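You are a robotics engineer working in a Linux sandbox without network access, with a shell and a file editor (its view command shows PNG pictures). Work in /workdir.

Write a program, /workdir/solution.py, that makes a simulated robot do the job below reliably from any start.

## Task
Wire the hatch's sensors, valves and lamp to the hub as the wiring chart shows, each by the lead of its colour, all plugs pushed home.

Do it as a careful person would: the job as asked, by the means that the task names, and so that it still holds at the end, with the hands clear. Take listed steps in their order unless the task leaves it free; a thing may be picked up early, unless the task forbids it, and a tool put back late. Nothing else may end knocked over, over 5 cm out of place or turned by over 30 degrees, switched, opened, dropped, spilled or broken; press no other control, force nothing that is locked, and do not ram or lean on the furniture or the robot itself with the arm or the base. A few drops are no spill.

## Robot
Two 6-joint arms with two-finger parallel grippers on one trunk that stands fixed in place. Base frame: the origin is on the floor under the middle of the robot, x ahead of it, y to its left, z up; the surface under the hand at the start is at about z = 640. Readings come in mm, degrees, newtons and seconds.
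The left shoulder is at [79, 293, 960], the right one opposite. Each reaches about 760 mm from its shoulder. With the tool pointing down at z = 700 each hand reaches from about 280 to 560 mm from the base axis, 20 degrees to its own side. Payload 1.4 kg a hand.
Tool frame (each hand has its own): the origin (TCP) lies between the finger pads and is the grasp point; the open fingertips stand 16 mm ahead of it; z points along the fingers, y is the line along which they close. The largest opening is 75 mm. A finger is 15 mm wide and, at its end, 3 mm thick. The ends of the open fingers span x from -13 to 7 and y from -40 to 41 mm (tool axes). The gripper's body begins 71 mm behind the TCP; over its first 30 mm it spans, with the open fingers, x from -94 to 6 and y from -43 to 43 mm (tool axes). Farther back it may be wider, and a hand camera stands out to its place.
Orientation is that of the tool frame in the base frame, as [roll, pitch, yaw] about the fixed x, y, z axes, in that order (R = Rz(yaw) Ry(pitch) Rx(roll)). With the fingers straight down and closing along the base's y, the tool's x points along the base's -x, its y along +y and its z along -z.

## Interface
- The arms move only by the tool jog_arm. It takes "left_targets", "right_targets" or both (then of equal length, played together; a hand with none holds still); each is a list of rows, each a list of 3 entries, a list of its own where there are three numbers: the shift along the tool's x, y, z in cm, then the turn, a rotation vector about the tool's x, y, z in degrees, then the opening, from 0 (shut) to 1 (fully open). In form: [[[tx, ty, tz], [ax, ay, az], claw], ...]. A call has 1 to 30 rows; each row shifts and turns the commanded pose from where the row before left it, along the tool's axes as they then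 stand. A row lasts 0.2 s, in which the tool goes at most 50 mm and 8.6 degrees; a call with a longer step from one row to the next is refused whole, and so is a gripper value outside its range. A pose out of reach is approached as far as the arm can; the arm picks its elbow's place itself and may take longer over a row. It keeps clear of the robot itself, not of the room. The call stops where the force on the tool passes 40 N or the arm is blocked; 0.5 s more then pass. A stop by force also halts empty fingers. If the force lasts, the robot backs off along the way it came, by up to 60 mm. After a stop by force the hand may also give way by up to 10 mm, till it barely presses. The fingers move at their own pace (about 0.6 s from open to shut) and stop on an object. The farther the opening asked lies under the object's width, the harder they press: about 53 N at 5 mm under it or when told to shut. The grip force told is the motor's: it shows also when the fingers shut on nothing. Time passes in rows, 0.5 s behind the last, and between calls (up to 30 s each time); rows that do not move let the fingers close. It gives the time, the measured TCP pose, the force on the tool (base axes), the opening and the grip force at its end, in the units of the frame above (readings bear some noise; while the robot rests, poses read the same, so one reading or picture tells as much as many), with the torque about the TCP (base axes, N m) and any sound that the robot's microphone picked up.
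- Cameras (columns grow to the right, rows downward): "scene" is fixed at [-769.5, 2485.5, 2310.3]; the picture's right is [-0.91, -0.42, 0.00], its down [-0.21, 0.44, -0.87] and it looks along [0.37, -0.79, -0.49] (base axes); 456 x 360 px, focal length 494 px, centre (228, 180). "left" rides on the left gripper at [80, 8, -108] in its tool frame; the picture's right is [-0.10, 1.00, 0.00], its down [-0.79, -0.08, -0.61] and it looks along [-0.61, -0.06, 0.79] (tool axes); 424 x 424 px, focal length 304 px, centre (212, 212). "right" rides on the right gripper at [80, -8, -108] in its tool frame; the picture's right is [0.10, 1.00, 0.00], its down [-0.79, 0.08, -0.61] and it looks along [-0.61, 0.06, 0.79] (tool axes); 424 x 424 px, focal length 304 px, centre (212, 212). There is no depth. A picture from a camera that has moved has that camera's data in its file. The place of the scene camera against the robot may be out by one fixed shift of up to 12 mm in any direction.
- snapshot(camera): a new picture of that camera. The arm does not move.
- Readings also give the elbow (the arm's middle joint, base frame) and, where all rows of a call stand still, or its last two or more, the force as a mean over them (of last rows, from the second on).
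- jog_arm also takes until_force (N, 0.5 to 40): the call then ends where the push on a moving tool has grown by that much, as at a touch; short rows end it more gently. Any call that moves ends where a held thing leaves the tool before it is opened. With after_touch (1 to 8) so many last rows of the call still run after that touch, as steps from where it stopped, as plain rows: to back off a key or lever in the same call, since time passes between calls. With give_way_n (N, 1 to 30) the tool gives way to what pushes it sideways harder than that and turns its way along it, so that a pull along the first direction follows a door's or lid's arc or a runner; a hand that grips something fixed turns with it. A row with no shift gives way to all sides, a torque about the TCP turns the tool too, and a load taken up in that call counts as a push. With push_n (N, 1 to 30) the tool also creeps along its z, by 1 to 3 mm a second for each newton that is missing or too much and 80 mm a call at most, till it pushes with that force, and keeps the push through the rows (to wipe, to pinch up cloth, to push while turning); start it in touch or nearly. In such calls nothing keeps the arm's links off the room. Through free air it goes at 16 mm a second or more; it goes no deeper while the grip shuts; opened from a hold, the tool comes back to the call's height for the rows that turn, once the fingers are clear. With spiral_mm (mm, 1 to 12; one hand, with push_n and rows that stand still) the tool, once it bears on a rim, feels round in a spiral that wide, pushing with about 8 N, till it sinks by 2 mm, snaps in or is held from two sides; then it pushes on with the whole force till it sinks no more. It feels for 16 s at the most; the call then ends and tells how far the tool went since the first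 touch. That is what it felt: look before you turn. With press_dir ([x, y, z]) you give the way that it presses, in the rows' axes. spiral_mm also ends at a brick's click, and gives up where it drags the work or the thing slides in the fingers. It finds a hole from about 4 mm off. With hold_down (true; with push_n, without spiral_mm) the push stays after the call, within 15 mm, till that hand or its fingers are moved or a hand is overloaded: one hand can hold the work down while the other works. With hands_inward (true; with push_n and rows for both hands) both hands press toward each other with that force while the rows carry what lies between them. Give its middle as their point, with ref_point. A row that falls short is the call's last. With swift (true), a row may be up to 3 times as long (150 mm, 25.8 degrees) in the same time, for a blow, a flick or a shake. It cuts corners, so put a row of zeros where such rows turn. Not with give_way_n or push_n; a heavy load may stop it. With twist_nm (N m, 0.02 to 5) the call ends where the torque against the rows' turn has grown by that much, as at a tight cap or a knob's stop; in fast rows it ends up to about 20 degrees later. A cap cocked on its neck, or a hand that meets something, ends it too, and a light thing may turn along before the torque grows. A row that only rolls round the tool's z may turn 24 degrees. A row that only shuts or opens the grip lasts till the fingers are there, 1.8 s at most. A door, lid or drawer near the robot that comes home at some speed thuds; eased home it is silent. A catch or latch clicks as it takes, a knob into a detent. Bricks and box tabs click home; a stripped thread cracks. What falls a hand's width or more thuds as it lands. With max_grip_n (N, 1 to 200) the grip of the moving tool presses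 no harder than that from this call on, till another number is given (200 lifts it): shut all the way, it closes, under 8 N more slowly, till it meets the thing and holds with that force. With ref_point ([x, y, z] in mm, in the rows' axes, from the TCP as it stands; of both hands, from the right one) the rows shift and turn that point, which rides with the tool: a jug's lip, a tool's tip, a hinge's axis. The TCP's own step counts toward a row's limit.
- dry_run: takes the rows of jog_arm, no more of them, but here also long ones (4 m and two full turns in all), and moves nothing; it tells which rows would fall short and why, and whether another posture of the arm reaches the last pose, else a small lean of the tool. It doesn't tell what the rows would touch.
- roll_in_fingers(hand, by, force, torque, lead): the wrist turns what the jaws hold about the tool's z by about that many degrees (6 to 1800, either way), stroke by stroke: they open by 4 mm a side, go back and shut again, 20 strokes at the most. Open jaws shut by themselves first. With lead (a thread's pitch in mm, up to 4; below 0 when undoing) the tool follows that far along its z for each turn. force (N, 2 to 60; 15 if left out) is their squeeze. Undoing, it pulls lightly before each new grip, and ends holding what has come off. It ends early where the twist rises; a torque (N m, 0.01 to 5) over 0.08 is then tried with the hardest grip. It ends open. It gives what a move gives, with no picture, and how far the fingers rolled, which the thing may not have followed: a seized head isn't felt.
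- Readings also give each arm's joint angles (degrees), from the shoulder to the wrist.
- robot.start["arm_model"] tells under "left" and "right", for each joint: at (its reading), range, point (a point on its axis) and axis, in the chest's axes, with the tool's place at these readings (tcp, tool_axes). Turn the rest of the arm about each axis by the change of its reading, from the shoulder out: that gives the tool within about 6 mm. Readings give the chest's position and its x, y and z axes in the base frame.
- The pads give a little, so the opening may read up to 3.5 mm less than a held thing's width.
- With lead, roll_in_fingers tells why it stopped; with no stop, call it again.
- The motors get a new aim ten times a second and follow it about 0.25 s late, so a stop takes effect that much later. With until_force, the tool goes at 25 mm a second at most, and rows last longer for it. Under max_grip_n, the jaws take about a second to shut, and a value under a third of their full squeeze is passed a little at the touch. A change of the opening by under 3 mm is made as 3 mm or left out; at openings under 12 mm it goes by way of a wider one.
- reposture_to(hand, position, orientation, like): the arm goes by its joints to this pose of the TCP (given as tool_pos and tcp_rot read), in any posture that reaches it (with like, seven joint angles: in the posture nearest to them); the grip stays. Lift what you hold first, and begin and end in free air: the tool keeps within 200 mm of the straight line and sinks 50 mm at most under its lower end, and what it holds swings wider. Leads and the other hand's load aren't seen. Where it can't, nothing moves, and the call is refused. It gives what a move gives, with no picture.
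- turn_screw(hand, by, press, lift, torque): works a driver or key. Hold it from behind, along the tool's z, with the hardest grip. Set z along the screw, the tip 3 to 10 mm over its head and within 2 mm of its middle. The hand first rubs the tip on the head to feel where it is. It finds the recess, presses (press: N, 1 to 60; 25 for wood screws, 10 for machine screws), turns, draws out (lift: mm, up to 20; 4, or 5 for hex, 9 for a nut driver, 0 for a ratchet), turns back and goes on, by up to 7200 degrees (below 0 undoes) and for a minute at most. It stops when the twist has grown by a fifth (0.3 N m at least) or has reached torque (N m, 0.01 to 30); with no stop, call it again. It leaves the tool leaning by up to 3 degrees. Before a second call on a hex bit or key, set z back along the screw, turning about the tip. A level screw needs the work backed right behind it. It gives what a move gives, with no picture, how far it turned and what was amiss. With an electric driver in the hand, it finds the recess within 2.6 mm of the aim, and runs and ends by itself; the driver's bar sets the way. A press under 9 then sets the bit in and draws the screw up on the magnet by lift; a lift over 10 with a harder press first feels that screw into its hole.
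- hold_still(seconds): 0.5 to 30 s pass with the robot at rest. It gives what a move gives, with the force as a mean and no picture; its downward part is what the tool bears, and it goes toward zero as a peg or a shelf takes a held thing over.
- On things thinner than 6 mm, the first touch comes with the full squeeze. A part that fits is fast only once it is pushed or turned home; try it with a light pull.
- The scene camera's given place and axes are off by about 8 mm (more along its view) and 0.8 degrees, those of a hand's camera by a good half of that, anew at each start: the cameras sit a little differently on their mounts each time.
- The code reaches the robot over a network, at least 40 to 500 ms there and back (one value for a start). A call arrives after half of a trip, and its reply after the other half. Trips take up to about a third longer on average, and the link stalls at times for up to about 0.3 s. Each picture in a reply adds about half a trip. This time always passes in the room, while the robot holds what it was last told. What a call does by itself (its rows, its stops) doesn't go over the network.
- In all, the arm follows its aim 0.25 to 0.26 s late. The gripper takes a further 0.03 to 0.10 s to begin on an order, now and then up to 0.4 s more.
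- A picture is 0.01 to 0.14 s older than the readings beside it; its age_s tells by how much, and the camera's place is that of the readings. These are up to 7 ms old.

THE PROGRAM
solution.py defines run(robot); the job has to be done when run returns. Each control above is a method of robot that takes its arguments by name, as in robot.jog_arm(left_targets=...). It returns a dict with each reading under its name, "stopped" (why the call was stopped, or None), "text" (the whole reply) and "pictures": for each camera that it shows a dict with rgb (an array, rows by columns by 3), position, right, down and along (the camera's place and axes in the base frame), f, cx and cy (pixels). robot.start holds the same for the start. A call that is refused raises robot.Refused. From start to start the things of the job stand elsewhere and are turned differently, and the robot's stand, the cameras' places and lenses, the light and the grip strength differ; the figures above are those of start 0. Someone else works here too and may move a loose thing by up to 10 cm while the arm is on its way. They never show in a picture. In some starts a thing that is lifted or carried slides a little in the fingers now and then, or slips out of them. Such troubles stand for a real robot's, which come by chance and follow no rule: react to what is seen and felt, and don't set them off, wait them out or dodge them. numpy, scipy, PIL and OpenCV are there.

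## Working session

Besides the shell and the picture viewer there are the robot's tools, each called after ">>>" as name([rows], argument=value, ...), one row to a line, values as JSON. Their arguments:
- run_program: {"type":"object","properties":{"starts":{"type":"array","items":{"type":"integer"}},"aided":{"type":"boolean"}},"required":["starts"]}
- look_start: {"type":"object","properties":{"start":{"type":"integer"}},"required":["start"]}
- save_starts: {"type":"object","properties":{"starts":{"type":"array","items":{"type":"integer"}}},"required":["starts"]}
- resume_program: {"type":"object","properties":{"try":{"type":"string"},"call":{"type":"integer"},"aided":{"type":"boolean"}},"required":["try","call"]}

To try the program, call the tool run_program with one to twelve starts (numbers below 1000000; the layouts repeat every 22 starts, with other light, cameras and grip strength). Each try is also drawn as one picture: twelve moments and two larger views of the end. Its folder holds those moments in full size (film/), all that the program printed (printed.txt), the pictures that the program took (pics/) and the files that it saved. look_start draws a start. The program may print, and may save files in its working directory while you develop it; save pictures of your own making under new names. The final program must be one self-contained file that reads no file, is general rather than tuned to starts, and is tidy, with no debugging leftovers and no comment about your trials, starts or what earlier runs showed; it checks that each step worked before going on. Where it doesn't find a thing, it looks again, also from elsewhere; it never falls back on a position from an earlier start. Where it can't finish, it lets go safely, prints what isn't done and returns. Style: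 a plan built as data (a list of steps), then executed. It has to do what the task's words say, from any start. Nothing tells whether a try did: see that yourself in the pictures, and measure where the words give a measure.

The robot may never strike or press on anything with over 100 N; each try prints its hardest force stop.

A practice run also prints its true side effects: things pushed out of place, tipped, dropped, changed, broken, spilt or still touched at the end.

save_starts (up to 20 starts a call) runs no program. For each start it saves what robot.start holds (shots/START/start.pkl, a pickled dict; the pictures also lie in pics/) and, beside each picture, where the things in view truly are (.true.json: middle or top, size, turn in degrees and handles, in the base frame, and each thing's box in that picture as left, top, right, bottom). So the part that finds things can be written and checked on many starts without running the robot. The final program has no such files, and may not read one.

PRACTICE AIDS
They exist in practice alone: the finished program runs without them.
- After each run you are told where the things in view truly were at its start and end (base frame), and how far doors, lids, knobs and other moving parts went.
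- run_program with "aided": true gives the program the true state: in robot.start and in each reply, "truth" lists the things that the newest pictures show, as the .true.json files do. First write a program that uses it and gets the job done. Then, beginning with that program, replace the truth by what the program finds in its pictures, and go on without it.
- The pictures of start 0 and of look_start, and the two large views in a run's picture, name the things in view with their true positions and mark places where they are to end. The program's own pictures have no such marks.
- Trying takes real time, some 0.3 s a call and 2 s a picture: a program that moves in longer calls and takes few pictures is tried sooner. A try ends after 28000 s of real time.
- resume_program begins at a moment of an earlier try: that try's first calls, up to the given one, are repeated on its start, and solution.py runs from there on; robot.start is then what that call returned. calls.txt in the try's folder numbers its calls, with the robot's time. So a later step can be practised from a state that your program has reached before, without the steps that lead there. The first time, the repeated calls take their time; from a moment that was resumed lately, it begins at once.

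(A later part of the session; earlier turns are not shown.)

```bash
cd /workdir && cat src/d_job.py
```

```text
# ---------------------------------------------------------------- the job

TRAVEL_Z = 115.0
PICK_OPENING, RELEASE_OPENING = 28.0, 24.0
GRIP_SPOT = frame(x=-30)
# The tool's pose against the grip spot: leaning back for plugging in, upright for only shifting a plug.
LEANING, UPRIGHT = hand_at(-5, 0, 9.7, tilt=30), hand_at(-3.3, 0, 9.5)

Grasp = namedtuple("Grasp", "cost arm plug turn hold")


def hand_for(plug, turn, hold):
    return plug @ GRIP_SPOT @ frame(yaw=turn) @ hold


def raised(pose, height):
    return frame(z=height) @ pose


def aloft(pose):
    return raised(pose, max(TRAVEL_Z - pose[2, 3], 0))


def hand_points(opening):
    """Points all over the fingers, the gripper's body and the camera, in the tool frame."""
    fingers = [np.linspace(start, end, 8) for corners in finger_corners(FINGER, opening)
               for start, end in zip(corners, corners[1:])]
    body = itertools.product(np.linspace(-94, 9, 6), np.linspace(-50, 50, 6), (-66, -100))
    camera = itertools.product((62, 87, 112), (-32, 0, 32), (-92, -135))
    return np.concatenate([*fingers, list(body), list(camera)])


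class Job:
    def __init__(self, robot):
        self.filled, self.arms = {}, []
        self.arms += [Arm(robot, side, self.arms, self.filled) for side in ("left", "right")]
        self.loose = {colour: [] for colour in COLOURS}
        self.chart = {"door sensor": ("yellow", "hub port 2"), "rack sensor": ("green", "hub port 4"), "gate sensor": ("orange", "hub port 1"),
                      "bolt valve": ("blue", "hub port 6"), "gate valve": ("purple", "hub port 3"), "signal lamp": ("red", "hub port 5")}

    # getting about

    def park(self, arm):
        place = hand_at(300, arm.sign * 420, 900)
        if norm((arm.told_pose - place)[:3, 3]) > 40:
            arm.go(*arm.goals_for(aloft(arm.pose)), arm.joints_for_told(place, arm.EASY_POSTURE), rest=0)

    def make_room(self, arm):
        for other in self.arms:
            if other is not arm:
                self.park(other)

    def is_clear(self, hand):
        """Whether a hand in this pose, and on its way down to it, keeps off the devices and their plugs."""
        x, y, z = carry(hand, hand_points(PICK_OPENING)).T
        top = np.select([np.abs(y) < HUB_HALF + 5, y > 0, x < FACE_X + 12], [HUB_TOP, DEVICE_TOP, DEVICE_TOP], 86)
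        touching = (x > BACK_X + 15) | (x > FACE_X - 3) & (np.abs(y) < 315) & (z < top + 4)
        for name in self.filled:
            touching |= (x > HOME_X - BOOT_END - 3) & (np.abs(y - SOCKETS[name]) < 8) & (z < SOCKET_Z + 9)
        return not touching.any()

    # looking about

    def survey(self, arm):
        """Calibrate an arm from a few views of the plate."""
        self.note_plugs(arm.look(at_fingers=True))
        y = np.clip(carry(arm.pose @ inv(arm.told_pose), [[400, arm.sign * 230, 800]])[0, 1], -280, 280)
        for pose, claw in ((hand_at(-70, y, 200, 0, -15), FULL_OPENING), (hand_at(-80, y, 130, 0, -15), 40)):
            arm.claw = claw
            arm.move(pose)
            self.note_plugs(arm.look(at_fingers=True))
        arm.claw = PICK_OPENING
        for pose in (hand_at(0, y, 100, -25 * np.sign(y), 30), hand_at(0, y, 80, 25 * np.sign(y), 20)):
            arm.move(pose)
            arm.look()
        note("fix", arm.fix * arm.FIX_SPREAD)  #D
        self.park(arm)

    def note_plugs(self, picture):
        """Bring the list of loose plugs up to date with what this picture shows."""
        for colour, known in self.loose.items():
            taken = [plug_hull(socket_pose(name)) for name in self.filled if self.filled[name] == colour]
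            if len(taken) == 2:
                continue
            seen = find_plugs(picture.without(picture.view, taken), colour)
            for plug in seen: show_plug(picture, colour, plug)  #D
            unseen = [plug for plug in known if all(norm(middle(plug) - middle(other)) > 150 for other in seen)]
            self.loose[colour] = (seen + unseen)[:2 - len(taken)]

    def search(self, colour, near):
        """Look over the plate, beginning near this y, till a loose plug of this colour shows."""
        views = [hand_at(-50, y, 200, 0, -10) for y in sorted((-220, 0, 220), key=lambda y: abs(y - near))]
        views += [hand_at(x, y, 130, yaw, tilt) for x, yaw, tilt in ((40, 20, 0), (-70, -20, -20))
                  for y in sorted(range(-300, 301, 120), key=lambda y: abs(y - near))]
        for view in views:
            arm = self.handiest(view)
            if arm.can_follow(aloft(arm.pose), view):
                arm.move(aloft(arm.pose), view)
                self.note_plugs(arm.look())
                if self.loose[colour]:
                    return
        raise Trouble(f"no loose {colour} plug is to be seen")

    def handiest(self, pose):
        """The arm that best reaches this pose, with the other out of its way."""
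        arm = max(self.arms, key=lambda arm: np.nan_to_num(arm.joints_for(pose)[2]))
        self.make_room(arm)
        return arm

    # choosing

    def grasps(self, arm, plug, hold, turns):
        """The ways in which this arm can take a plug. The fingers turn one that lies askew between them."""
        hands = np.array([hand_for(plug, turn, hold) for turn in turns])
        rooms = arm.leeway(arm.joints_for(np.array([hands, raised(hands, 100)]))).min(0)
        return [Grasp(((turn + 90) % 180 - 90) ** 2 / 30 + max(10 - room, 0), arm, plug, turn, hold)
                for turn, hand, room in zip(turns, hands, rooms) if room > 2 and self.is_clear(hand)]

    def can_do(self, grasp, place):
        """Whether the arm can take the plug like this and bring it to that place."""
        hand, end = hand_for(grasp.plug, grasp.turn, grasp.hold), hand_for(place, 180 * round(grasp.turn / 180), grasp.hold)
        self.make_room(grasp.arm)
        return grasp.arm.can_follow(aloft(grasp.arm.pose), aloft(hand), hand, aloft(hand), aloft(end), end)

    def socket_room(self, arm, socket):
        return arm.leeway(arm.joints_for(hand_for(socket_pose(socket), 0, LEANING)))

    def choose_direct(self, colour, sockets):
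        """The best grasp by which a loose plug gets straight to one of the sockets, and that socket."""
        options = []
        for arm, plug in itertools.product(self.arms, self.loose[colour]):
            grasps = self.grasps(arm, plug, LEANING, range(-30, 31, 5))
            for socket in sockets:
                room = self.socket_room(arm, socket)
                crossed = any((plug[1, 3] - other[1, 3]) * (SOCKETS[socket] - SOCKETS[name]) < 0
                              for other in self.loose[colour] for name in sockets)
                extra = max(20 - room, 0) + 100 * crossed + 10 * (socket in PORTS)
                options += [(grasp.cost + extra, grasp, socket) for grasp in grasps if room > 5]
        for cost, grasp, socket in sorted(options, key=lambda option: option[0]):
            if self.can_do(grasp, socket_pose(socket)):
                note("CHOSE", colour, socket, grasp.arm.side, eul(grasp.plug), "turn", grasp.turn, "cost", cost)  #D
                return grasp, socket
        return None

    def choose_relay(self, colour, sockets):
        """A grasp for a loose plug, and a place from where an arm can then take it to one of the sockets."""
        grasps = []
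        for arm, plug in itertools.product(self.arms, self.loose[colour]):
            grasps += self.grasps(arm, plug, LEANING, range(-30, 31, 15))
            grasps += self.grasps(arm, plug, UPRIGHT, [turn + flip for turn in range(-30, 31, 15) for flip in (0, 180)])
        places = np.array([frame(x, y, PLUG_RADIUS, yaw=yaw) @ inv(GRIP_SPOT) for x in range(-90, 41, 18)
                           for y in range(-280, 281, 20) for yaw in range(-60, 61, 30)])
        hands = hand_for(places, 0, LEANING)
        takers = {name: max(self.arms, key=lambda arm: self.socket_room(arm, name)) for name in sockets}
        rooms = {arm: arm.leeway(arm.joints_for(hands)) for arm in set(takers.values())}
        options = []
        for grasp in sorted(grasps, key=lambda grasp: grasp.cost)[:6]:
            socket = min(sockets, key=lambda name: abs(SOCKETS[name] - grasp.plug[1, 3]))
            ends = hand_for(places, 180 * round(grasp.turn / 180), grasp.hold)
            reach = grasp.arm.leeway(grasp.arm.joints_for(ends))
            way = untwist(inv(grasp.plug) @ places)
            costs = grasp.cost + 3 * np.maximum(30 - rooms[takers[socket]], 0) + norm(way[:, :2], axis=1) / 10 + np.abs(way[:, 5]) / 10
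            options += [(costs[n], grasp, places[n]) for n in np.argsort(costs + 1000 * (reach < 3))[:20]
                        if reach[n] >= 3 and self.is_clear(ends[n]) and self.is_clear(hands[n])]
        for cost, grasp, place in sorted(options, key=lambda option: option[0])[:30]:
            if self.can_do(grasp, place):
                note("RELAY", colour, grasp.arm.side, eul(grasp.plug), "turn", grasp.turn, grasp.hold is LEANING, "to", eul(place), "cost", cost)  #D
                return grasp, place
        raise Trouble(f"no hand can get at the {colour} plug")

    # handling a plug

    def pick(self, colour, grasp):
        arm, plug = grasp.arm, grasp.plug
        hand = hand_for(plug, grasp.turn, grasp.hold)
        arm.claw = PICK_OPENING
        arm.move(aloft(arm.pose), aloft(hand), raised(hand, 50))
        self.loose[colour] = [other for other in self.loose[colour] if other is not plug]
        self.note_plugs(arm.look())
        there = [other for other in self.loose[colour] if np.abs(untwist(inv(plug) @ other)).max() < 8]
        if not there:
            if all(norm(middle(other) - middle(plug)) > 150 for other in self.loose[colour]):
                self.loose[colour] = []
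                self.search(colour, plug[1, 3])
            return False
        plug = there[0]
        self.loose[colour] = [other for other in self.loose[colour] if other is not plug]
        for height, pace in ((14, 20), (0, 8)):
            hand[:2, 3] = (plug @ GRIP_SPOT)[:2, 3] + (hand - hand @ inv(grasp.hold))[:2, 3]
            arm.move(raised(hand, height), fine=True, pace=pace)
            picture = arm.look()
            plug, share = match_plug(picture, colour, plug, lying_doubt(2, 3))
            show_plug(picture, colour, plug); note("plug", eul(plug), share, "hand", eul(inv(plug @ GRIP_SPOT) @ arm.pose @ inv(grasp.hold)))  #D
            if share < 0.45:
                raise Trouble(f"the {colour} plug is not between the fingers")
        spot = grasp.hold @ inv(arm.pose) @ plug @ GRIP_SPOT
        arm.grip(0)
        if abs(arm.opening - 11.3) > 1.7:
            raise Trouble(f"the fingers did not close on the {colour} plug alone")
        arm.held = inv(grasp.hold) @ frame(spot[0, 3], 0, spot[2, 3], yaw=180 * round(grasp.turn / 180)) @ inv(GRIP_SPOT)
        arm.grasped = arm.held
        return True

    def check_held(self, arm, colour, strained=False):
        """Look how the plug sits in the fingers. Gives its pose."""
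        picture = arm.look(strained=strained)
        if arm.opening < 8:
            raise Trouble(f"the {colour} plug slipped out of the fingers")
        plug, share = match_plug(picture, colour, arm.pose @ arm.grasped, plug_doubt(0.7, 0.5, 0.5, 0.01, 0.6, 0.6))
        slid, slid_share = match_plug(picture, colour, arm.pose @ arm.grasped, plug_doubt(3, 0.7, 3, 0.01, 6, 1.5))
        note("held", eul(GRIP_SPOT @ LEANING @ inv(arm.pose) @ plug), share, "wide", eul(inv(plug) @ slid), slid_share)  #D
        if slid_share > share + 0.15:
            plug, share, arm.grasped = slid, slid_share, inv(arm.pose) @ slid
            note("SLID")  #D
        show_plug(picture, colour, plug)  #D
        if share < 0.4:
            raise Trouble(f"the {colour} plug does not sit right in the fingers")
        arm.held = inv(arm.pose) @ plug
        return plug

    def line_up(self, arm, colour, home, way=()):
        """Bring the held plug's tip to the socket's mouth. Gives how far the joints trail their aim there."""
        for _ in range(4):
            final = arm.goals_for(home @ frame(x=-6) @ inv(arm.held))[0]
            arm.go(*way, *(arm.steered(final, home[:3, 3] - [gap, 0, 0]) for gap in (42, 30)), pace=30)
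            way = ()
            for gap in (20, 13, None):
                miss = untwist(inv(home) @ self.check_held(arm, colour))
                note("miss", miss)  #D
                trail = (arm.aim - arm.joints) * [1, 1, 1, 0, 0, 0]
                if norm(untwist(inv(home) @ arm.tool_at(arm.steered(arm.joints, home[:3, 3] - [6, 0, 0])) @ arm.held)[4:]) > 3:
                    break
                if gap:
                    arm.go(arm.steered(arm.joints, home[:3, 3] - [gap, 0, 0]) + trail, pace=4)
                elif norm(miss[1:3]) < 1.5:
                    return trail
        raise Trouble(f"the {colour} plug does not line up with its socket")

    def insert(self, arm, colour, socket):
        home = socket_pose(socket)
        way = arm.goals_for(aloft(arm.pose), aloft(home @ frame(x=-60) @ inv(arm.held)))
        for offset in ((0, 0), (0, 1), (0, -1)):
            aimed = home @ frame(0, *offset)
            trail = self.line_up(arm, colour, aimed, way)
            way = ()
            mouth, deep = (arm.steered(arm.joints, aimed[:3, 3] - [gap, 0, 0]) + trail for gap in (7, 3))
            arm.go(mouth, pace=3, rest=0)
            arm.go(mouth + arm.lead_for(mouth, 7.5), pace=10)
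            miss = untwist(inv(home) @ self.check_held(arm, colour, strained=True))
            note("ENTRY", miss)  #D
            if miss[0] > -7.5:
                arm.drive([deep + arm.lead_for(deep, 16.5)], pace=12)
                note("PUSH", arm.heard, arm.force)  #D
            arm.go(deep, pace=25)
            miss = untwist(inv(home) @ self.check_held(arm, colour, strained=True))
            note("AFTER", miss)  #D
            if miss[0] > -2.8:
                break
        else:
            raise Trouble(f"the {colour} plug does not go into {socket}")
        self.filled[socket] = colour
        self.let_go(arm, RELEASE_OPENING)
        if not self.is_home(arm.look(), socket):
            del self.filled[socket]
            raise Trouble(f"the {colour} plug did not stay in {socket}")

    def is_home(self, picture, socket):
        home = socket_pose(socket)
        plug, share = match_plug(picture, self.filled[socket], home, plug_doubt(3, 0.3, 0.3, 0.01, 0.5, 0.5))
        show_plug(picture, self.filled[socket], plug); note("SEATED", socket, eul(inv(home) @ plug), share)  #D
        return share > 0.5 and plug[0, 3] > HOME_X - 2.5

    def let_go(self, arm, opening):
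        arm.grip(opening)
        arm.held = None
        arm.move(raised(arm.pose, 45), pace=15)

    def put_down(self, arm, colour, place):
        hand = place @ inv(arm.held)
        arm.move(aloft(arm.pose), aloft(hand), raised(hand, 15), pace=30)
        arm.move(raised(hand, 2), fine=True, pace=8)
        self.let_go(arm, PICK_OPENING)
        self.note_plugs(arm.look())

    def recover(self, colour):
        """Get the hands empty and up, after something has gone wrong."""
        for arm in self.arms:
            if arm.held is not None and arm.opening > 8:
                plug = arm.pose @ arm.held
                if plug[0, 3] > FACE_X - 15:
                    arm.move(frame(x=-25) @ arm.pose, pace=10)
                self.put_down(arm, colour, frame(min(plug[0, 3], 40), plug[1, 3], PLUG_RADIUS, yaw=heading(plug)))
            elif arm.claw == 0:
                self.let_go(arm, PICK_OPENING)

    def wire(self, device):
        """Plug the ends of a device's lead into the device and its port of the hub."""
        colour, port = self.chart[device]
        for _ in range(14):
            sockets = [name for name in (device, port) if name not in self.filled]
            if not sockets:
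                return
            try:
                if not self.loose[colour]:
                    self.search(colour, SOCKETS[sockets[0]])
                direct = self.choose_direct(colour, sockets)
                grasp, goal = direct or self.choose_relay(colour, sockets)
                if self.pick(colour, grasp):
                    (self.insert if direct else self.put_down)(grasp.arm, colour, goal)
            except Trouble as trouble:
                note("TROUBLE", trouble)  #D
                self.recover(colour)


def run(robot):
    job = Job(robot)
    try:  #D
        for arm in job.arms:
            job.survey(arm)
        for device in ("gate sensor", "gate valve", "door sensor", "bolt valve", "signal lamp", "rack sensor"):
            job.wire(device)
            for y in (110,): a = job.handiest(hand_at(-60, 0, 300, 0, -10)); a.move(aloft(a.pose), hand_at(-60, 0, 300, 0, -10)); note("OVERVIEW", a.look().number)  #D
        for arm in job.arms:
            job.park(arm)
    except Exception:  #D
        note(traceback.format_exc())  #D
    print(len(job.filled), "plugged")
```

```bash
cd /workdir && for s in 1 5 8 9; do echo == $s; grep -E "CHOSE|RELAY|TROUBLE|ENTRY|PUSH|AFTER|SEATED|SLID|Error|dry|OVERV" runs/007_start$s/log.txt | cut -c1-200; done; cat dev/ov.py dev/mont.py
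```

```text
== 1
  50 CHOSE orange gate sensor left [35.7 235.1 6.2 -0.0 0.0 89.3] turn -10 cost 3.33
 138 ENTRY [-6.4 -0.1 0.5 0.1 -0.1 0.2]
 145 PUSH snap [-19.5 4.8 -2.2]
 152 AFTER [-0.8 -0.1 0.5 0.0 -0.9 0.4]
 158 SEATED gate sensor [-0.3 -0.0 0.3 -0.0 -0.2 0.3] 1.00
 163 CHOSE orange hub port 1 right [35.5 -305.3 6.2 0.0 0.0 -89.7] turn 0 cost 10.00
 171 CHOSE orange hub port 1 right [36.5 -281.5 6.2 -0.0 -0.0 -80.7] turn 0 cost 10.00
 205 CHOSE orange hub port 1 right [36.8 -281.6 6.2 0.0 -0.0 -80.5] turn 0 cost 10.00
 219 CHOSE orange hub port 1 right [36.2 -281.3 6.2 -0.0 0.0 -80.6] turn 0 cost 10.00
 255 CHOSE orange hub port 1 right [36.7 -281.5 6.2 0.0 -0.0 -80.5] turn 0 cost 10.00
 289 CHOSE orange hub port 1 right [36.8 -281.6 6.2 0.0 -0.0 -80.5] turn 0 cost 10.00
 325 CHOSE orange hub port 1 right [36.6 -281.5 6.2 0.0 -0.0 -80.5] turn 0 cost 10.00
 358 CHOSE orange hub port 1 right [36.7 -281.6 6.2 0.0 -0.0 -80.5] turn 0 cost 10.00
 371 CHOSE orange hub port 1 right [36.1 -281.3 6.2 -0.0 0.0 -80.7] turn 0 cost 10.00
 488 TROUBLE the orange plug does not line up with its socket
 531 CHOSE orange hub port 1 left [41.3 87.1 6.2 0.0 0.0 4.0] turn 0 cost 10.00
 552 CHOSE orange hub port 1 left [41.3 87.5 6.2 -0.0 0.0 4.8] turn 0 cost 10.00
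 573 CHOSE orange hub port 1 left [41.2 87.3 6.2 -0.0 0.0 4.5] turn 0 cost 10.00
 595 CHOSE orange hub port 1 left [41.1 87.4 6.2 -0.0 0.0 4.7] turn 0 cost 10.00
    for y in (110,): a = job.handiest(hand_at(-60, 0, 300, 0, -10)); a.move(aloft(a.pose), hand_at(-60, 0, 300, 0, -10)); note("OVERVIEW", a.look().number)  #D
== 5
  43 CHOSE orange gate sensor right [35.8 234.9 6.2 -0.0 0.0 89.7] turn 0 cost 0.00
  63 CHOSE orange gate sensor right [35.7 235.6 6.2 0.0 -0.0 89.6] turn 0 cost 0.00
 116 ENTRY [-5.8 0.2 0.3 -0.9 -0.5 -0.6]
 121 PUSH snap [-20.1 -4.1 -0.3]
 127 AFTER [-0.4 0.2 0.4 -0.5 -1.3 -0.8]
 132 SEATED gate sensor [-0.4 0.2 0.3 0.0 -0.3 -0.2] 1.00
 179 CHOSE orange hub port 1 right [32.8 -283.4 6.2 0.0 -0.0 -84.6] turn 0 cost 10.00
 208 CHOSE orange hub port 1 right [33.2 -282.9 6.2 -0.0 -0.0 -84.8] turn 0 cost 10.00
 240 CHOSE orange hub port 1 right [33.3 -282.9 6.2 -0.0 -0.0 -84.8] turn 0 cost 10.00
 269 CHOSE orange hub port 1 right [33.3 -282.8 6.2 -0.0 -0.0 -84.7] turn 0 cost 10.00
 298 CHOSE orange hub port 1 right [33.2 -283.0 6.2 -0.0 -0.0 -84.7] turn 0 cost 10.00
 357 ENTRY [-7.6 0.1 0.6 -0.6 -0.2 -0.2]
 361 AFTER [-7.0 0.0 0.5 -0.6 -0.1 -0.3]
 390 ENTRY [-7.6 0.2 0.6 -0.3 -0.3 0.0]
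 395 AFTER [-7.0 0.0 0.5 -0.4 0.2 -0.2]
 425 ENTRY [-6.5 0.1 0.2 -0.6 -0.1 -0.2]
 431 PUSH snap [-23.4 -4.7 1.3]
 436 AFTER [-1.0 -0.0 0.3 -0.3 -0.9 -0.4]
 442 SEATED hub port 1 [-0.4 0.1 0.3 0.0 -0.2 -0.1] 1.00
    for y in (110,): a = job.handiest(hand_at(-60, 0, 300, 0, -10)); a.move(aloft(a.pose), hand_at(-60, 0, 300, 0, -10)); note("OVERVIEW", a.look().number)  #D
== 8
  39 CHOSE orange gate sensor left [34.3 235.9 6.2 -0.0 -0.0 90.5] turn -5 cost 3.31
  51 CHOSE orange gate sensor left [35.5 235.9 6.2 0.0 -0.0 89.7] turn -5 cost 2.34
 102 ENTRY [-7.1 -0.3 0.7 0.2 0.6 0.3]
 109 PUSH snap [-16.0 2.2 -5.3]
 114 AFTER [-0.3 -0.1 0.5 0.0 0.1 0.6]
 121 SEATED gate sensor [0.4 -0.0 0.2 -0.0 -0.2 0.5] 1.00
 143 CHOSE orange hub port 1 right [36.0 -280.3 6.2 0.0 0.0 -79.9] turn 0 cost 10.00
 173 CHOSE orange hub port 1 right [36.6 -280.7 6.2 -0.0 -0.0 -79.9] turn 0 cost 10.00
 202 CHOSE orange hub port 1 right [36.5 -280.5 6.2 0.0 -0.0 -80.0] turn 0 cost 10.00
 213 CHOSE orange hub port 1 right [35.6 -280.1 6.2 -0.0 0.0 -80.6] turn 0 cost 10.00
 224 CHOSE orange hub port 1 right [35.8 -280.2 6.2 -0.0 0.0 -80.2] turn 0 cost 10.00
 236 CHOSE orange hub port 1 right [35.6 -280.0 6.2 -0.0 0.0 -80.3] turn 0 cost 10.00
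 264 CHOSE orange hub port 1 right [36.4 -280.5 6.2 -0.0 0.0 -80.0] turn 0 cost 10.00
 292 CHOSE orange hub port 1 right [36.5 -280.5 6.2 0.0 -0.0 -80.0] turn 0 cost 10.00
 304 CHOSE orange hub port 1 right [35.6 -280.2 6.2 -0.0 0.0 -80.7] turn 0 cost 10.00
 332 CHOSE orange hub port 1 right [36.5 -280.5 6.2 0.0 -0.0 -80.1] turn 0 cost 10.00
 359 CHOSE orange hub port 1 right [36.6 -280.5 6.2 -0.0 -0.0 -80.0] turn 0 cost 10.00
 387 CHOSE orange hub port 1 right [36.5 -280.5 6.2 -0.0 -0.0 -80.0] turn 0 cost 10.00
    for y in (110,): a = job.handiest(hand_at(-60, 0, 300, 0, -10)); a.move(aloft(a.pose), hand_at(-60, 0, 300, 0, -10)); note("OVERVIEW", a.look().number)  #D
== 9
  45 CHOSE orange gate sensor left [36.4 235.3 6.2 -0.0 0.0 88.8] turn 0 cost 0.00
 102 ENTRY [-8.8 0.1 -1.1 0.0 0.9 0.8]
 107 AFTER [-8.8 0.2 -1.1 -0.1 1.2 0.8]
 137 ENTRY [-7.4 -0.2 0.6 0.2 0.6 0.4]
 143 PUSH snap [-22.1 0.9 0.4]
 150 AFTER [-0.4 -0.1 0.5 0.4 -0.1 0.4]
 155 SEATED gate sensor [0.2 -0.0 0.3 -0.0 -0.2 0.4] 0.97
 163 RELAY orange right [34.2 -305.6 6.2 0.0 -0.0 -90.5] turn 0 False to [-3.0 -286.0 6.2 0.0 0.0 -60.0] cost 7.26
 174 CHOSE orange hub port 1 left [35.2 -282.0 6.2 -0.0 0.0 -81.2] turn 10 cost 16.50
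 193 CHOSE orange hub port 1 left [35.1 -281.5 6.2 0.0 -0.0 -81.3] turn 10 cost 16.38
 213 CHOSE orange hub port 1 left [35.1 -281.6 6.2 0.0 -0.0 -81.3] turn 10 cost 16.46
 232 CHOSE orange hub port 1 left [35.2 -281.2 6.2 -0.0 0.0 -81.1] turn 10 cost 15.60
 252 CHOSE orange hub port 1 left [35.0 -281.6 6.2 0.0 -0.0 -81.5] turn 10 cost 16.45
 335 ENTRY [-7.8 0.0 0.0 0.4 0.5 0.1]
 340 AFTER [-8.2 -0.0 0.0 0.3 0.9 0.0]
 373 ENTRY [-7.8 -0.0 0.1 0.3 0.7 0.0]
 379 AFTER [-7.9 0.0 0.0 0.4 1.2 0.1]
 413 ENTRY [-6.9 -0.1 -0.6 0.0 0.7 0.1]
 420 PUSH snap [-19.9 0.3 -1.5]
 427 AFTER [-1.0 -0.0 -0.4 -0.3 -0.2 0.3]
 434 SEATED hub port 1 [-0.8 0.1 0.3 -0.0 -0.3 0.2] 1.00
    for y in (110,): a = job.handiest(hand_at(-60, 0, 300, 0, -10)); a.move(aloft(a.pose), hand_at(-60, 0, 300, 0, -10)); note("OVERVIEW", a.look().number)  #D
import sys,cv2,numpy as np,glob
# ov.py run cols crop(x0,y0,x1,y1 in 2x upright px | all) scale numbers (r prefix = raw)
run=glob.glob('/workdir/runs/'+sys.argv[1])[0]; cols=int(sys.argv[2]); crop=(0,0,848,848) if sys.argv[3]=='all' else tuple(map(int,sys.argv[3].split(','))); k=float(sys.argv[4]); ims=[]
for n in sys.argv[5:]:
    if n[0]=='r':
        fs=sorted(f for f in glob.glob(run+'/pics/*.png') if '/000_' not in f); a=cv2.resize(cv2.imread(fs[int(n[1:])-1])[::-1,::-1],None,fx=2,fy=2,interpolation=cv2.INTER_CUBIC)
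    else: a=cv2.imread(f'{run}/ov/{int(n):03d}.jpg')
    a=cv2.resize(a[crop[1]:crop[3],crop[0]:crop[2]],None,fx=k,fy=k,interpolation=cv2.INTER_CUBIC if k>1 else cv2.INTER_AREA)
    cv2.putText(a,n,(3,12),0,0.45,(0,255,255),1); ims.append(a)
while len(ims)%cols: ims.append(ims[0]*0)
cv2.imwrite('/workdir/dev/v.png',np.vstack([np.hstack(ims[i:i+cols]) for i in range(0,len(ims),cols)]))
import sys,cv2,numpy as np,glob,os
def mont(files,out,cols=3,scale=1.0,flip=True):
    ims=[]
    for f in files:
        a=cv2.imread(f)
        if flip and 'scene' not in f and '/pics/' in os.path.abspath(f): a=a[::-1,::-1].copy()
        b=np.zeros((424,424,3),np.uint8)
        if a.shape[:2]!=(424,424):
            k=424/max(a.shape[:2]); a=cv2.resize(a,None,fx=k,fy=k,interpolation=cv2.INTER_AREA)
        b[:a.shape[0],:a.shape[1]]=a[:424,:424]
        b=cv2.resize(b,None,fx=scale,fy=scale,interpolation=cv2.INTER_CUBIC if scale>1 else cv2.INTER_AREA)
        cv2.putText(b,os.path.basename(f)[:-4],(3,12),0,0.45,(0,255,255),1)
        ims.append(b)
    while len(ims)%cols: ims.append(ims[0]*0)
    cv2.imwrite(out,np.vstack([np.hstack(ims[i:i+cols]) for i in range(0,len(ims),cols)]))
if __name__=='__main__':
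    mont(sys.argv[3:],'/workdir/dev/v.png',int(sys.argv[1]),float(sys.argv[2]))
```

```bash
cd /workdir && awk '$1>=160 && $1<=225' runs/007_start1/log.txt | cut -c1-260; awk '$1>=370 && $1<=560' runs/007_start1/log.txt | cut -c1-260
```

```text
 162    jog 50 left 11 t 84.30 at [-120.8 436.8 247.4 -2.4 6.1 5.3] q [-22.8 10.6 111.6 56.2 90.9 -21.1] lag [-0.9 0.3 -1.8 17.7 -8.7 -17.9] F [-2.2 -0.8 -0.2] w 24.40 0.20  
 163 CHOSE orange hub port 1 right [35.5 -305.3 6.2 0.0 0.0 -89.7] turn 0 cost 10.00
 168    jog 52 right 18 t 89.30 at [34.7 -268.8 67.8 -0.2 -29.4 -89.3] q [6.8 47.4 102.6 36.1 119.8 97.1] lag [0.5 4.4 -1.4 -1.8 6.2 4.4] F [-0.6 -0.3 1.2] w 28.10 0.10  
 170   pic 23 right step [1.9 1.3 -0.3 0.2 0.1 -0.1] share 0.85 n 47
 171 CHOSE orange hub port 1 right [36.5 -281.5 6.2 -0.0 -0.0 -80.7] turn 0 cost 10.00
 174    jog 55 right 8 t 93.30 at [30.3 -246.5 67.8 -0.1 -29.4 -81.0] q [10.1 45.3 106.6 31.0 120.1 91.4] lag [1.7 3.5 0.4 -5.4 5.8 -2.3] F [-1.8 -0.4 0.9] w 28.10 0.00  
 175   pic 24 right step [-0.4 -0.7 0.1 -0.1 -0.0 0.0] share 0.84 n 68
 180    jog 58 right 16 t 98.80 at [-48.7 -221.2 198.0 -0.6 9.7 -0.4] q [7.9 30.9 98.6 61.2 89.5 7.8] lag [-0.1 -2.1 -0.8 4.8 -6.1 -4.3] F [2.1 0.4 -1.2] w 28.10 0.10  
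 182   pic 25 right step [0.2 -0.2 0.6 -0.2 0.0 0.0] share 0.99 n 141
 186    jog 61 right 9 t 103.00 at [-49.7 -0.2 200.0 0.1 9.3 0.5] q [36.1 50.4 64.2 73.8 85.0 34.7] lag [-1.5 5.8 -8.2 8.3 -4.3 3.0] F [-3.3 -1.8 0.6] w 28.10 0.10  
 187   pic 26 right step [-0.5 -0.3 0.5 0.1 -0.1 -0.2] share 0.91 n 181
 190    jog 63 right 11 t 107.00 at [-89.2 -389.6 249.4 0.8 -1.8 -1.8] q [-22.8 10.9 110.8 57.8 89.5 -21.1] lag [-1.0 -2.5 5.8 1.3 5.0 -18.0] F [-2.2 -0.1 -0.8] w 28.10 0.10  
 194    jog 65 left 10 t 110.40 at [-47.8 221.3 202.1 0.0 9.3 -0.6] q [19.0 28.8 98.5 53.4 88.7 14.5] lag [1.0 4.4 1.0 1.3 -3.1 6.2] F [-2.3 0.6 -0.2] w 24.40 0.00  
 195   pic 27 left step [0.5 0.3 0.0 0.2 -0.1 0.0] share 0.98 n 155
 199    jog 67 left 8 t 114.00 at [-122.8 432.7 246.5 -4.1 6.8 4.9] q [-22.8 11.2 111.6 57.0 89.8 -21.5] lag [-1.1 -5.2 -2.3 9.9 2.0 -14.1] F [0.7 -0.4 -1.7] w 24.40 0.00  
 202    jog 69 right 9 t 117.10 at [39.2 -296.5 131.1 0.5 -0.1 19.4] q [-2.1 44.5 89.6 47.0 90.2 -21.7] lag [-2.2 2.5 -1.4 -1.4 5.1 -7.8] F [-2.4 0.5 0.0] w 28.10 0.10  
 204   pic 28 right step [1.0 1.3 0.9 -0.4 0.1 0.0] share 0.97 n 113
 205 CHOSE orange hub port 1 right [36.8 -281.6 6.2 0.0 -0.0 -80.5] turn 0 cost 10.00
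 210    jog 72 right 19 t 123.30 at [30.8 -244.5 68.0 -0.5 -29.5 -79.9] q [10.5 45.6 105.7 32.1 120.1 91.0] lag [-1.7 1.7 4.6 -8.9 4.9 2.5] F [-0.1 -0.5 1.1] w 28.10 0.00  
 211   pic 29 right step [-0.6 -0.1 -0.3 -0.0 -0.0 0.0] share 0.84 n 70
 217    jog 75 right 16 t 128.80 at [-46.8 -220.4 199.6 -0.5 9.7 -0.4] q [7.9 31.1 98.0 61.6 89.5 7.8] lag [-0.2 -4.1 6.5 -0.0 -5.0 -4.4] F [2.0 0.2 -1.1] w 28.10 0.10  
 218   pic 30 right step [-0.0 0.1 0.6 -0.1 -0.1 0.0] share 0.99 n 141
 219 CHOSE orange hub port 1 right [36.2 -281.3 6.2 -0.0 0.0 -80.6] turn 0 cost 10.00
 224    jog 78 right 17 t 134.50 at [29.5 -245.7 67.0 -0.4 -29.6 -80.2] q [10.5 45.6 106.2 31.3 120.2 91.1] lag [-0.3 2.1 0.1 -3.8 3.7 2.9] F [-0.5 -0.5 1.3] w 28.10 0.00  
 225   pic 31 right step [-0.3 0.2 -0.2 0.0 -0.0 -0.1] share 0.88 n 69
 371 CHOSE orange hub port 1 right [36.1 -281.3 6.2 -0.0 0.0 -80.7] turn 0 cost 10.00
 375    jog 152 right 17 t 266.00 at [29.3 -246.2 67.5 -0.2 -29.3 -80.0] q [10.3 45.4 106.5 31.0 119.9 90.6] lag [1.9 5.4 -4.2 1.6 6.7 9.0] F [-0.2 -0.2 1.5] w 28.10 0.00  
 376   pic 53 right step [-0.6 -0.1 -0.2 0.0 0.1 0.0] share 0.87 n 69
 378    jog 154 right 4 t 268.60 at [30.0 -247.0 29.1 -0.1 -29.9 -80.7] q [10.5 52.2 105.6 25.4 120.6 91.6] lag [1.0 4.2 -4.3 0.4 7.4 6.4] F [-2.5 -1.0 1.6] w 28.10 0.10  
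 379   pic 54 right step [0.0 -0.7 0.2 0.1 0.0 -0.1] share 0.89 n 47
 379 plug [35.7 -280.6 6.2 -0.0 -0.0 -80.3] 1.00 hand [0.6 -1.0 12.8 -0.2 0.1 -0.5]
 382    jog 156 right 4 t 271.10 at [31.1 -245.7 16.4 0.3 -30.0 -80.9] q [10.7 54.4 105.0 23.4 120.7 91.7] lag [0.6 5.6 -4.9 1.9 7.5 5.3] F [-0.5 -0.5 1.3] w 28.10 0.00  
 383   pic 55 right step [0.1 -0.3 0.5 0.1 0.0 -0.1] share 0.82 n 34
 383 plug [35.6 -279.8 6.2 -0.0 -0.0 -80.3] 0.97 hand [0.6 1.2 0.2 0.3 0.0 -0.4]
 386    jog 158 right 2 t 273.40 at [31.8 -245.6 16.2 0.4 -30.1 -81.0] q [10.7 54.4 104.9 23.5 120.8 92.0] lag [0.2 5.2 -3.9 0.9 6.5 3.0] F [-0.9 -0.4 1.2] w 10.90 59.90  
 405    jog 159 right 21 t 278.50 at [50.2 82.4 46.6 -2.2 -28.8 2.5] q [44.5 68.5 64.3 27.9 112.0 38.7] lag [0.0 5.1 -5.5 -0.0 -5.5 -1.0] F [-3.6 -3.6 1.6] w 10.90 60.10  
 407   pic 56 right step [-0.5 -1.6 1.8 0.3 0.3 -0.3] share 0.95 n 133
 407 held [-0.7 -0.0 -0.0 0.0 -0.2 -0.1] 0.80 wide [0.1 -0.1 0.2 0.0 -0.6 -0.3] 0.82
 407 miss [-28.6 -3.5 1.2 -2.3 1.3 1.3]
 414    jog 161 right 5 t 281.20 at [61.6 87.1 44.9 -1.4 -29.5 1.8] q [44.2 70.2 61.2 27.8 112.0 38.7] lag [-0.6 2.4 1.3 1.2 -0.2 0.4] F [-1.8 -1.5 1.2] w 10.60 60.10  
 417   pic 57 right step [-0.1 0.1 0.6 0.0 0.3 -0.2] share 0.96 n 137
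 417 held [-0.7 -0.0 -0.0 0.0 -0.1 -0.1] 0.75 wide [-0.1 -0.2 0.2 0.0 -0.4 -0.3] 0.78
 417 miss [-18.3 3.3 1.4 -1.2 0.4 1.0]
 422    jog 163 right 4 t 283.70 at [65.4 83.5 42.7 -1.4 -29.3 1.2] q [43.6 70.6 60.8 28.0 112.0 38.8] lag [-0.8 3.9 -2.4 0.1 0.4 0.2] F [-3.3 -3.3 1.8] w 10.60 60.00  
 424   pic 58 right step [-0.1 0.2 0.2 0.0 0.2 -0.2] share 0.96 n 133
 424 held [-0.7 0.0 -0.0 -0.0 -0.2 0.0] 0.82 wide [0.1 -0.0 0.2 0.0 -0.5 -0.1] 0.82
 424 miss [-14.8 -1.6 -0.6 -1.3 0.4 0.5]
 429    jog 165 right 4 t 286.20 at [50.0 82.7 44.6 -2.3 -28.5 2.8] q [44.7 68.4 64.8 27.3 111.9 38.7] lag [-0.5 1.7 -3.2 0.5 -4.8 1.6] F [-1.8 -1.4 -0.2] w 10.60 60.60  
 431   pic 59 right step [0.3 -0.3 0.4 0.0 0.2 -0.2] share 0.96 n 140
 431 held [-0.7 0.0 0.0 -0.0 -0.2 0.0] 0.85 wide [-0.1 -0.0 0.2 -0.0 -0.5 -0.0] 0.85
 431 miss [-30.0 -2.4 -0.1 -2.1 1.4 1.6]
 436    jog 167 right 5 t 288.90 at [62.4 86.7 46.1 -1.0 -29.6 1.6] q [44.1 69.7 62.0 27.1 111.9 38.7] lag [0.1 1.9 1.0 3.8 0.1 0.9] F [-3.5 -3.6 1.9] w 10.60 59.90  
 439   pic 60 right step [-0.1 0.2 -0.1 -0.0 0.2 -0.1] share 0.96 n 132
 439 held [-0.7 0.0 -0.0 -0.0 -0.2 0.0] 0.82 wide [0.0 -0.1 0.2 0.0 -0.5 -0.1] 0.82
 439 miss [-17.3 2.9 3.3 -0.9 0.1 1.0]
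 444    jog 169 right 4 t 291.50 at [65.7 86.2 43.8 -0.9 -29.7 1.2] q [43.7 70.5 60.9 27.3 111.9 38.7] lag [-1.8 1.5 3.3 0.1 0.5 0.6] F [-3.8 -3.7 1.7] w 10.60 60.20  
 445   pic 61 right step [-0.3 0.4 -0.0 -0.0 0.2 -0.1] share 0.96 n 130
 446 held [-0.7 -0.0 0.0 -0.0 -0.3 0.0] 0.78 wide [-0.2 -0.1 0.3 0.0 -0.5 -0.2] 0.82
 446 miss [-14.1 1.7 0.7 -0.9 0.0 0.7]
 451    jog 171 right 4 t 294.00 at [50.1 84.9 44.3 -2.3 -28.5 2.9] q [44.8 68.8 64.0 27.7 111.9 38.7] lag [-2.0 -2.3 4.7 -3.4 -5.1 0.7] F [-1.3 -1.2 -0.3] w 10.60 59.90  
 453   pic 62 right step [0.5 -0.2 0.4 0.0 0.2 -0.2] share 0.97 n 144
 453 held [-0.7 -0.0 -0.0 0.0 -0.2 -0.1] 0.80 wide [0.1 -0.1 0.2 0.0 -0.6 -0.1] 0.85
 453 miss [-30.5 -0.2 -0.5 -2.1 1.3 1.8]
 459    jog 173 right 5 t 296.70 at [61.1 84.7 46.0 -1.4 -29.3 1.7] q [44.0 69.6 62.0 27.7 111.9 38.7] lag [-1.1 0.6 4.0 -0.2 -0.1 -0.0] F [-4.2 -4.1 1.4] w 10.60 60.10  
 460   pic 63 right step [-0.4 0.3 0.0 0.0 0.1 -0.1] share 0.95 n 133
 460 held [-0.7 0.0 -0.0 0.0 -0.1 -0.0] 0.80 wide [-0.2 -0.1 0.2 0.0 -0.2 -0.1] 0.80
 460 miss [-18.4 0.7 3.3 -1.2 0.5 0.9]
 465    jog 175 right 4 t 299.20 at [66.2 83.8 43.0 -1.3 -29.4 1.1] q [43.5 70.6 60.9 27.7 111.9 38.8] lag [-1.1 2.1 0.8 -0.4 0.2 -0.1] F [-4.3 -4.0 2.1] w 10.60 60.30  
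 467   pic 64 right step [-0.2 0.1 -0.2 0.0 0.1 -0.1] share 0.96 n 132
 467 held [-0.8 -0.1 0.0 0.0 -0.3 -0.2] 0.78 wide [-0.2 -0.2 0.5 0.0 -0.9 -0.4] 0.80
 467 miss [-13.9 -1.5 -0.3 -1.1 0.3 0.3]
 473    jog 177 right 4 t 301.80 at [49.9 83.3 43.8 -2.2 -28.4 2.8] q [44.7 68.7 64.5 27.4 111.8 38.7] lag [-0.9 -0.1 -1.1 -0.3 -4.9 -0.6] F [1.6 1.3 -0.6] w 10.60 59.90  
 474   pic 65 right step [0.4 -0.4 0.5 0.1 0.2 -0.2] share 0.96 n 140
 474 held [-0.7 0.0 0.0 -0.0 -0.2 0.1] 0.78 wide [-0.1 0.0 0.2 -0.0 -0.5 -0.0] 0.80
 474 miss [-30.5 -1.3 -1.3 -2.1 1.4 1.9]
 480    jog 179 right 5 t 304.50 at [61.2 84.9 47.0 -1.3 -29.3 1.7] q [44.0 69.3 62.4 27.4 111.8 38.7] lag [-0.7 3.6 -1.6 0.7 -0.3 0.7] F [-0.8 -0.5 0.9] w 10.60 60.10  
 482   pic 66 right step [-0.1 0.3 0.0 0.0 0.1 -0.1] share 0.96 n 133
 482 held [-0.7 -0.1 0.0 0.0 -0.2 -0.1] 0.82 wide [-0.3 -0.1 0.3 0.0 -0.4 -0.2] 0.80
 482 miss [-18.6 0.9 3.7 -1.1 0.5 0.9]
 487    jog 181 right 4 t 307.10 at [67.8 86.3 43.6 -0.9 -29.6 1.0] q [43.6 70.9 60.2 27.6 111.8 38.7] lag [-1.1 0.4 4.8 -1.5 -0.2 0.2] F [-4.4 -4.3 1.9] w 10.60 60.80  
 488   pic 67 right step [-0.2 0.1 -0.2 -0.0 0.1 -0.1] share 0.95 n 129
 488 held [-0.7 -0.0 -0.0 0.0 -0.2 -0.0] 0.82 wide [-0.3 -0.1 0.2 0.0 -0.2 -0.1] 0.82
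 488 miss [-11.9 1.8 0.5 -0.7 0.2 0.6]
 488 TROUBLE the orange plug does not line up with its socket
 495    jog 183 right 5 t 309.70 at [39.5 86.4 41.6 -1.4 -29.0 2.2] q [45.8 67.2 68.2 24.6 112.2 40.1] lag [-1.9 -2.9 2.1 -5.6 3.3 6.6] F [3.9 3.7 -2.8] w 10.60 59.70  
 506    jog 184 right 10 t 312.70 at [4.0 87.1 33.5 -0.3 -29.5 1.6] q [49.0 63.4 79.0 18.0 113.0 43.5] lag [-1.2 3.7 0.4 -5.9 3.5 6.6] F [-2.5 -3.3 1.2] w 10.60 60.30  
 513    jog 185 right 4 t 314.40 at [4.9 85.7 17.5 0.0 -29.7 0.6] q [48.9 65.6 78.8 15.8 113.3 44.2] lag [-1.2 4.7 -3.2 -4.1 4.0 5.9] F [-2.4 -3.2 2.1] w 10.60 59.90  
 517    jog 186 right 2 t 316.40 at [4.5 86.2 18.0 0.0 -29.7 0.7] q [48.9 65.5 78.8 15.9 113.3 44.2] lag [-1.8 5.3 -3.1 -4.6 4.2 6.3] F [0.0 -0.1 -0.1] w 27.70 0.10  
 519    jog 187 right 6 t 318.60 at [3.6 87.9 60.7 0.2 -29.9 0.9] q [49.1 59.2 80.4 20.4 113.3 44.0] lag [-2.2 -2.6 -1.7 7.2 -0.0 1.0] F [2.5 2.2 -2.2] w 27.70 0.00  
 520   pic 68 right step [-0.7 -1.7 1.5 0.2 0.1 0.1] share 0.93 n 197
 524    jog 190 right 10 t 322.90 at [-47.4 0.5 201.6 -0.4 9.1 -0.6] q [36.1 50.3 63.6 74.1 84.9 35.9] lag [-0.7 1.5 3.8 0.2 -7.5 -7.3] F [-3.5 -2.7 0.3] w 27.70 0.00  
 526   pic 69 right step [-0.3 -0.8 0.2 0.0 -0.1 0.1] share 0.91 n 185
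 530    jog 192 right 11 t 327.00 at [-92.2 -386.1 246.7 1.1 -1.6 -1.8] q [-22.4 10.5 112.0 57.2 89.6 -21.1] lag [-4.9 1.8 -5.8 8.0 3.7 -17.9] F [-1.1 -0.1 -2.0] w 27.70 0.00  
 531 CHOSE orange hub port 1 left [41.3 87.1 6.2 0.0 0.0 4.0] turn 0 cost 10.00
 536    jog 194 left 16 t 331.60 at [5.5 85.1 67.1 0.2 -29.4 3.4] q [42.8 41.7 113.6 -5.9 111.2 38.8] lag [1.2 2.1 2.0 -7.7 4.7 5.0] F [-1.6 1.4 1.7] w 28.40 0.10  
 537   pic 70 left step [0.4 -0.4 0.6 0.0 0.2 0.1] share 0.94 n 181
 542    jog 196 left 13 t 336.00 at [-123.1 436.2 249.2 -2.4 6.1 5.1] q [-22.9 10.1 111.8 56.5 91.0 -21.3] lag [-0.2 5.3 -4.4 14.8 -10.0 -16.2] F [-2.9 -1.6 0.2] w 28.40 0.10  
 546    jog 198 right 13 t 340.00 at [-47.1 -1.1 200.7 -0.0 9.2 0.6] q [35.9 50.6 63.7 74.0 84.8 34.4] lag [0.7 2.0 0.6 3.2 -6.0 6.4] F [-2.4 -1.3 0.2] w 27.70 0.20  
 547   pic 71 right step [0.2 0.0 -0.1 -0.0 -0.1 -0.2] share 0.91 n 182
 551    jog 200 right 11 t 344.20 at [-93.8 -385.9 248.5 1.2 -1.6 -1.7] q [-22.7 10.2 111.9 57.5 89.5 -21.2] lag [-2.4 4.4 -5.1 4.3 4.6 -17.4] F [-0.8 0.3 -1.1] w 27.70 0.00  
 552 CHOSE orange hub port 1 left [41.3 87.5 6.2 -0.0 0.0 4.8] turn 0 cost 10.00
 557    jog 202 left 16 t 348.80 at [4.2 84.1 66.9 0.3 -29.6 3.9] q [43.1 41.5 114.0 -6.1 111.8 39.6] lag [-1.8 2.6 0.0 -5.8 2.5 4.6] F [-0.6 0.2 1.6] w 28.40 0.00  
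 558   pic 72 left step [0.3 -0.6 0.4 0.0 0.1 0.2] share 0.94 n 185
```

```bash
cd /workdir && python dev/ov.py 007_start1 2 all 0.75 23 24 70 53
```

```text
(no output)
```

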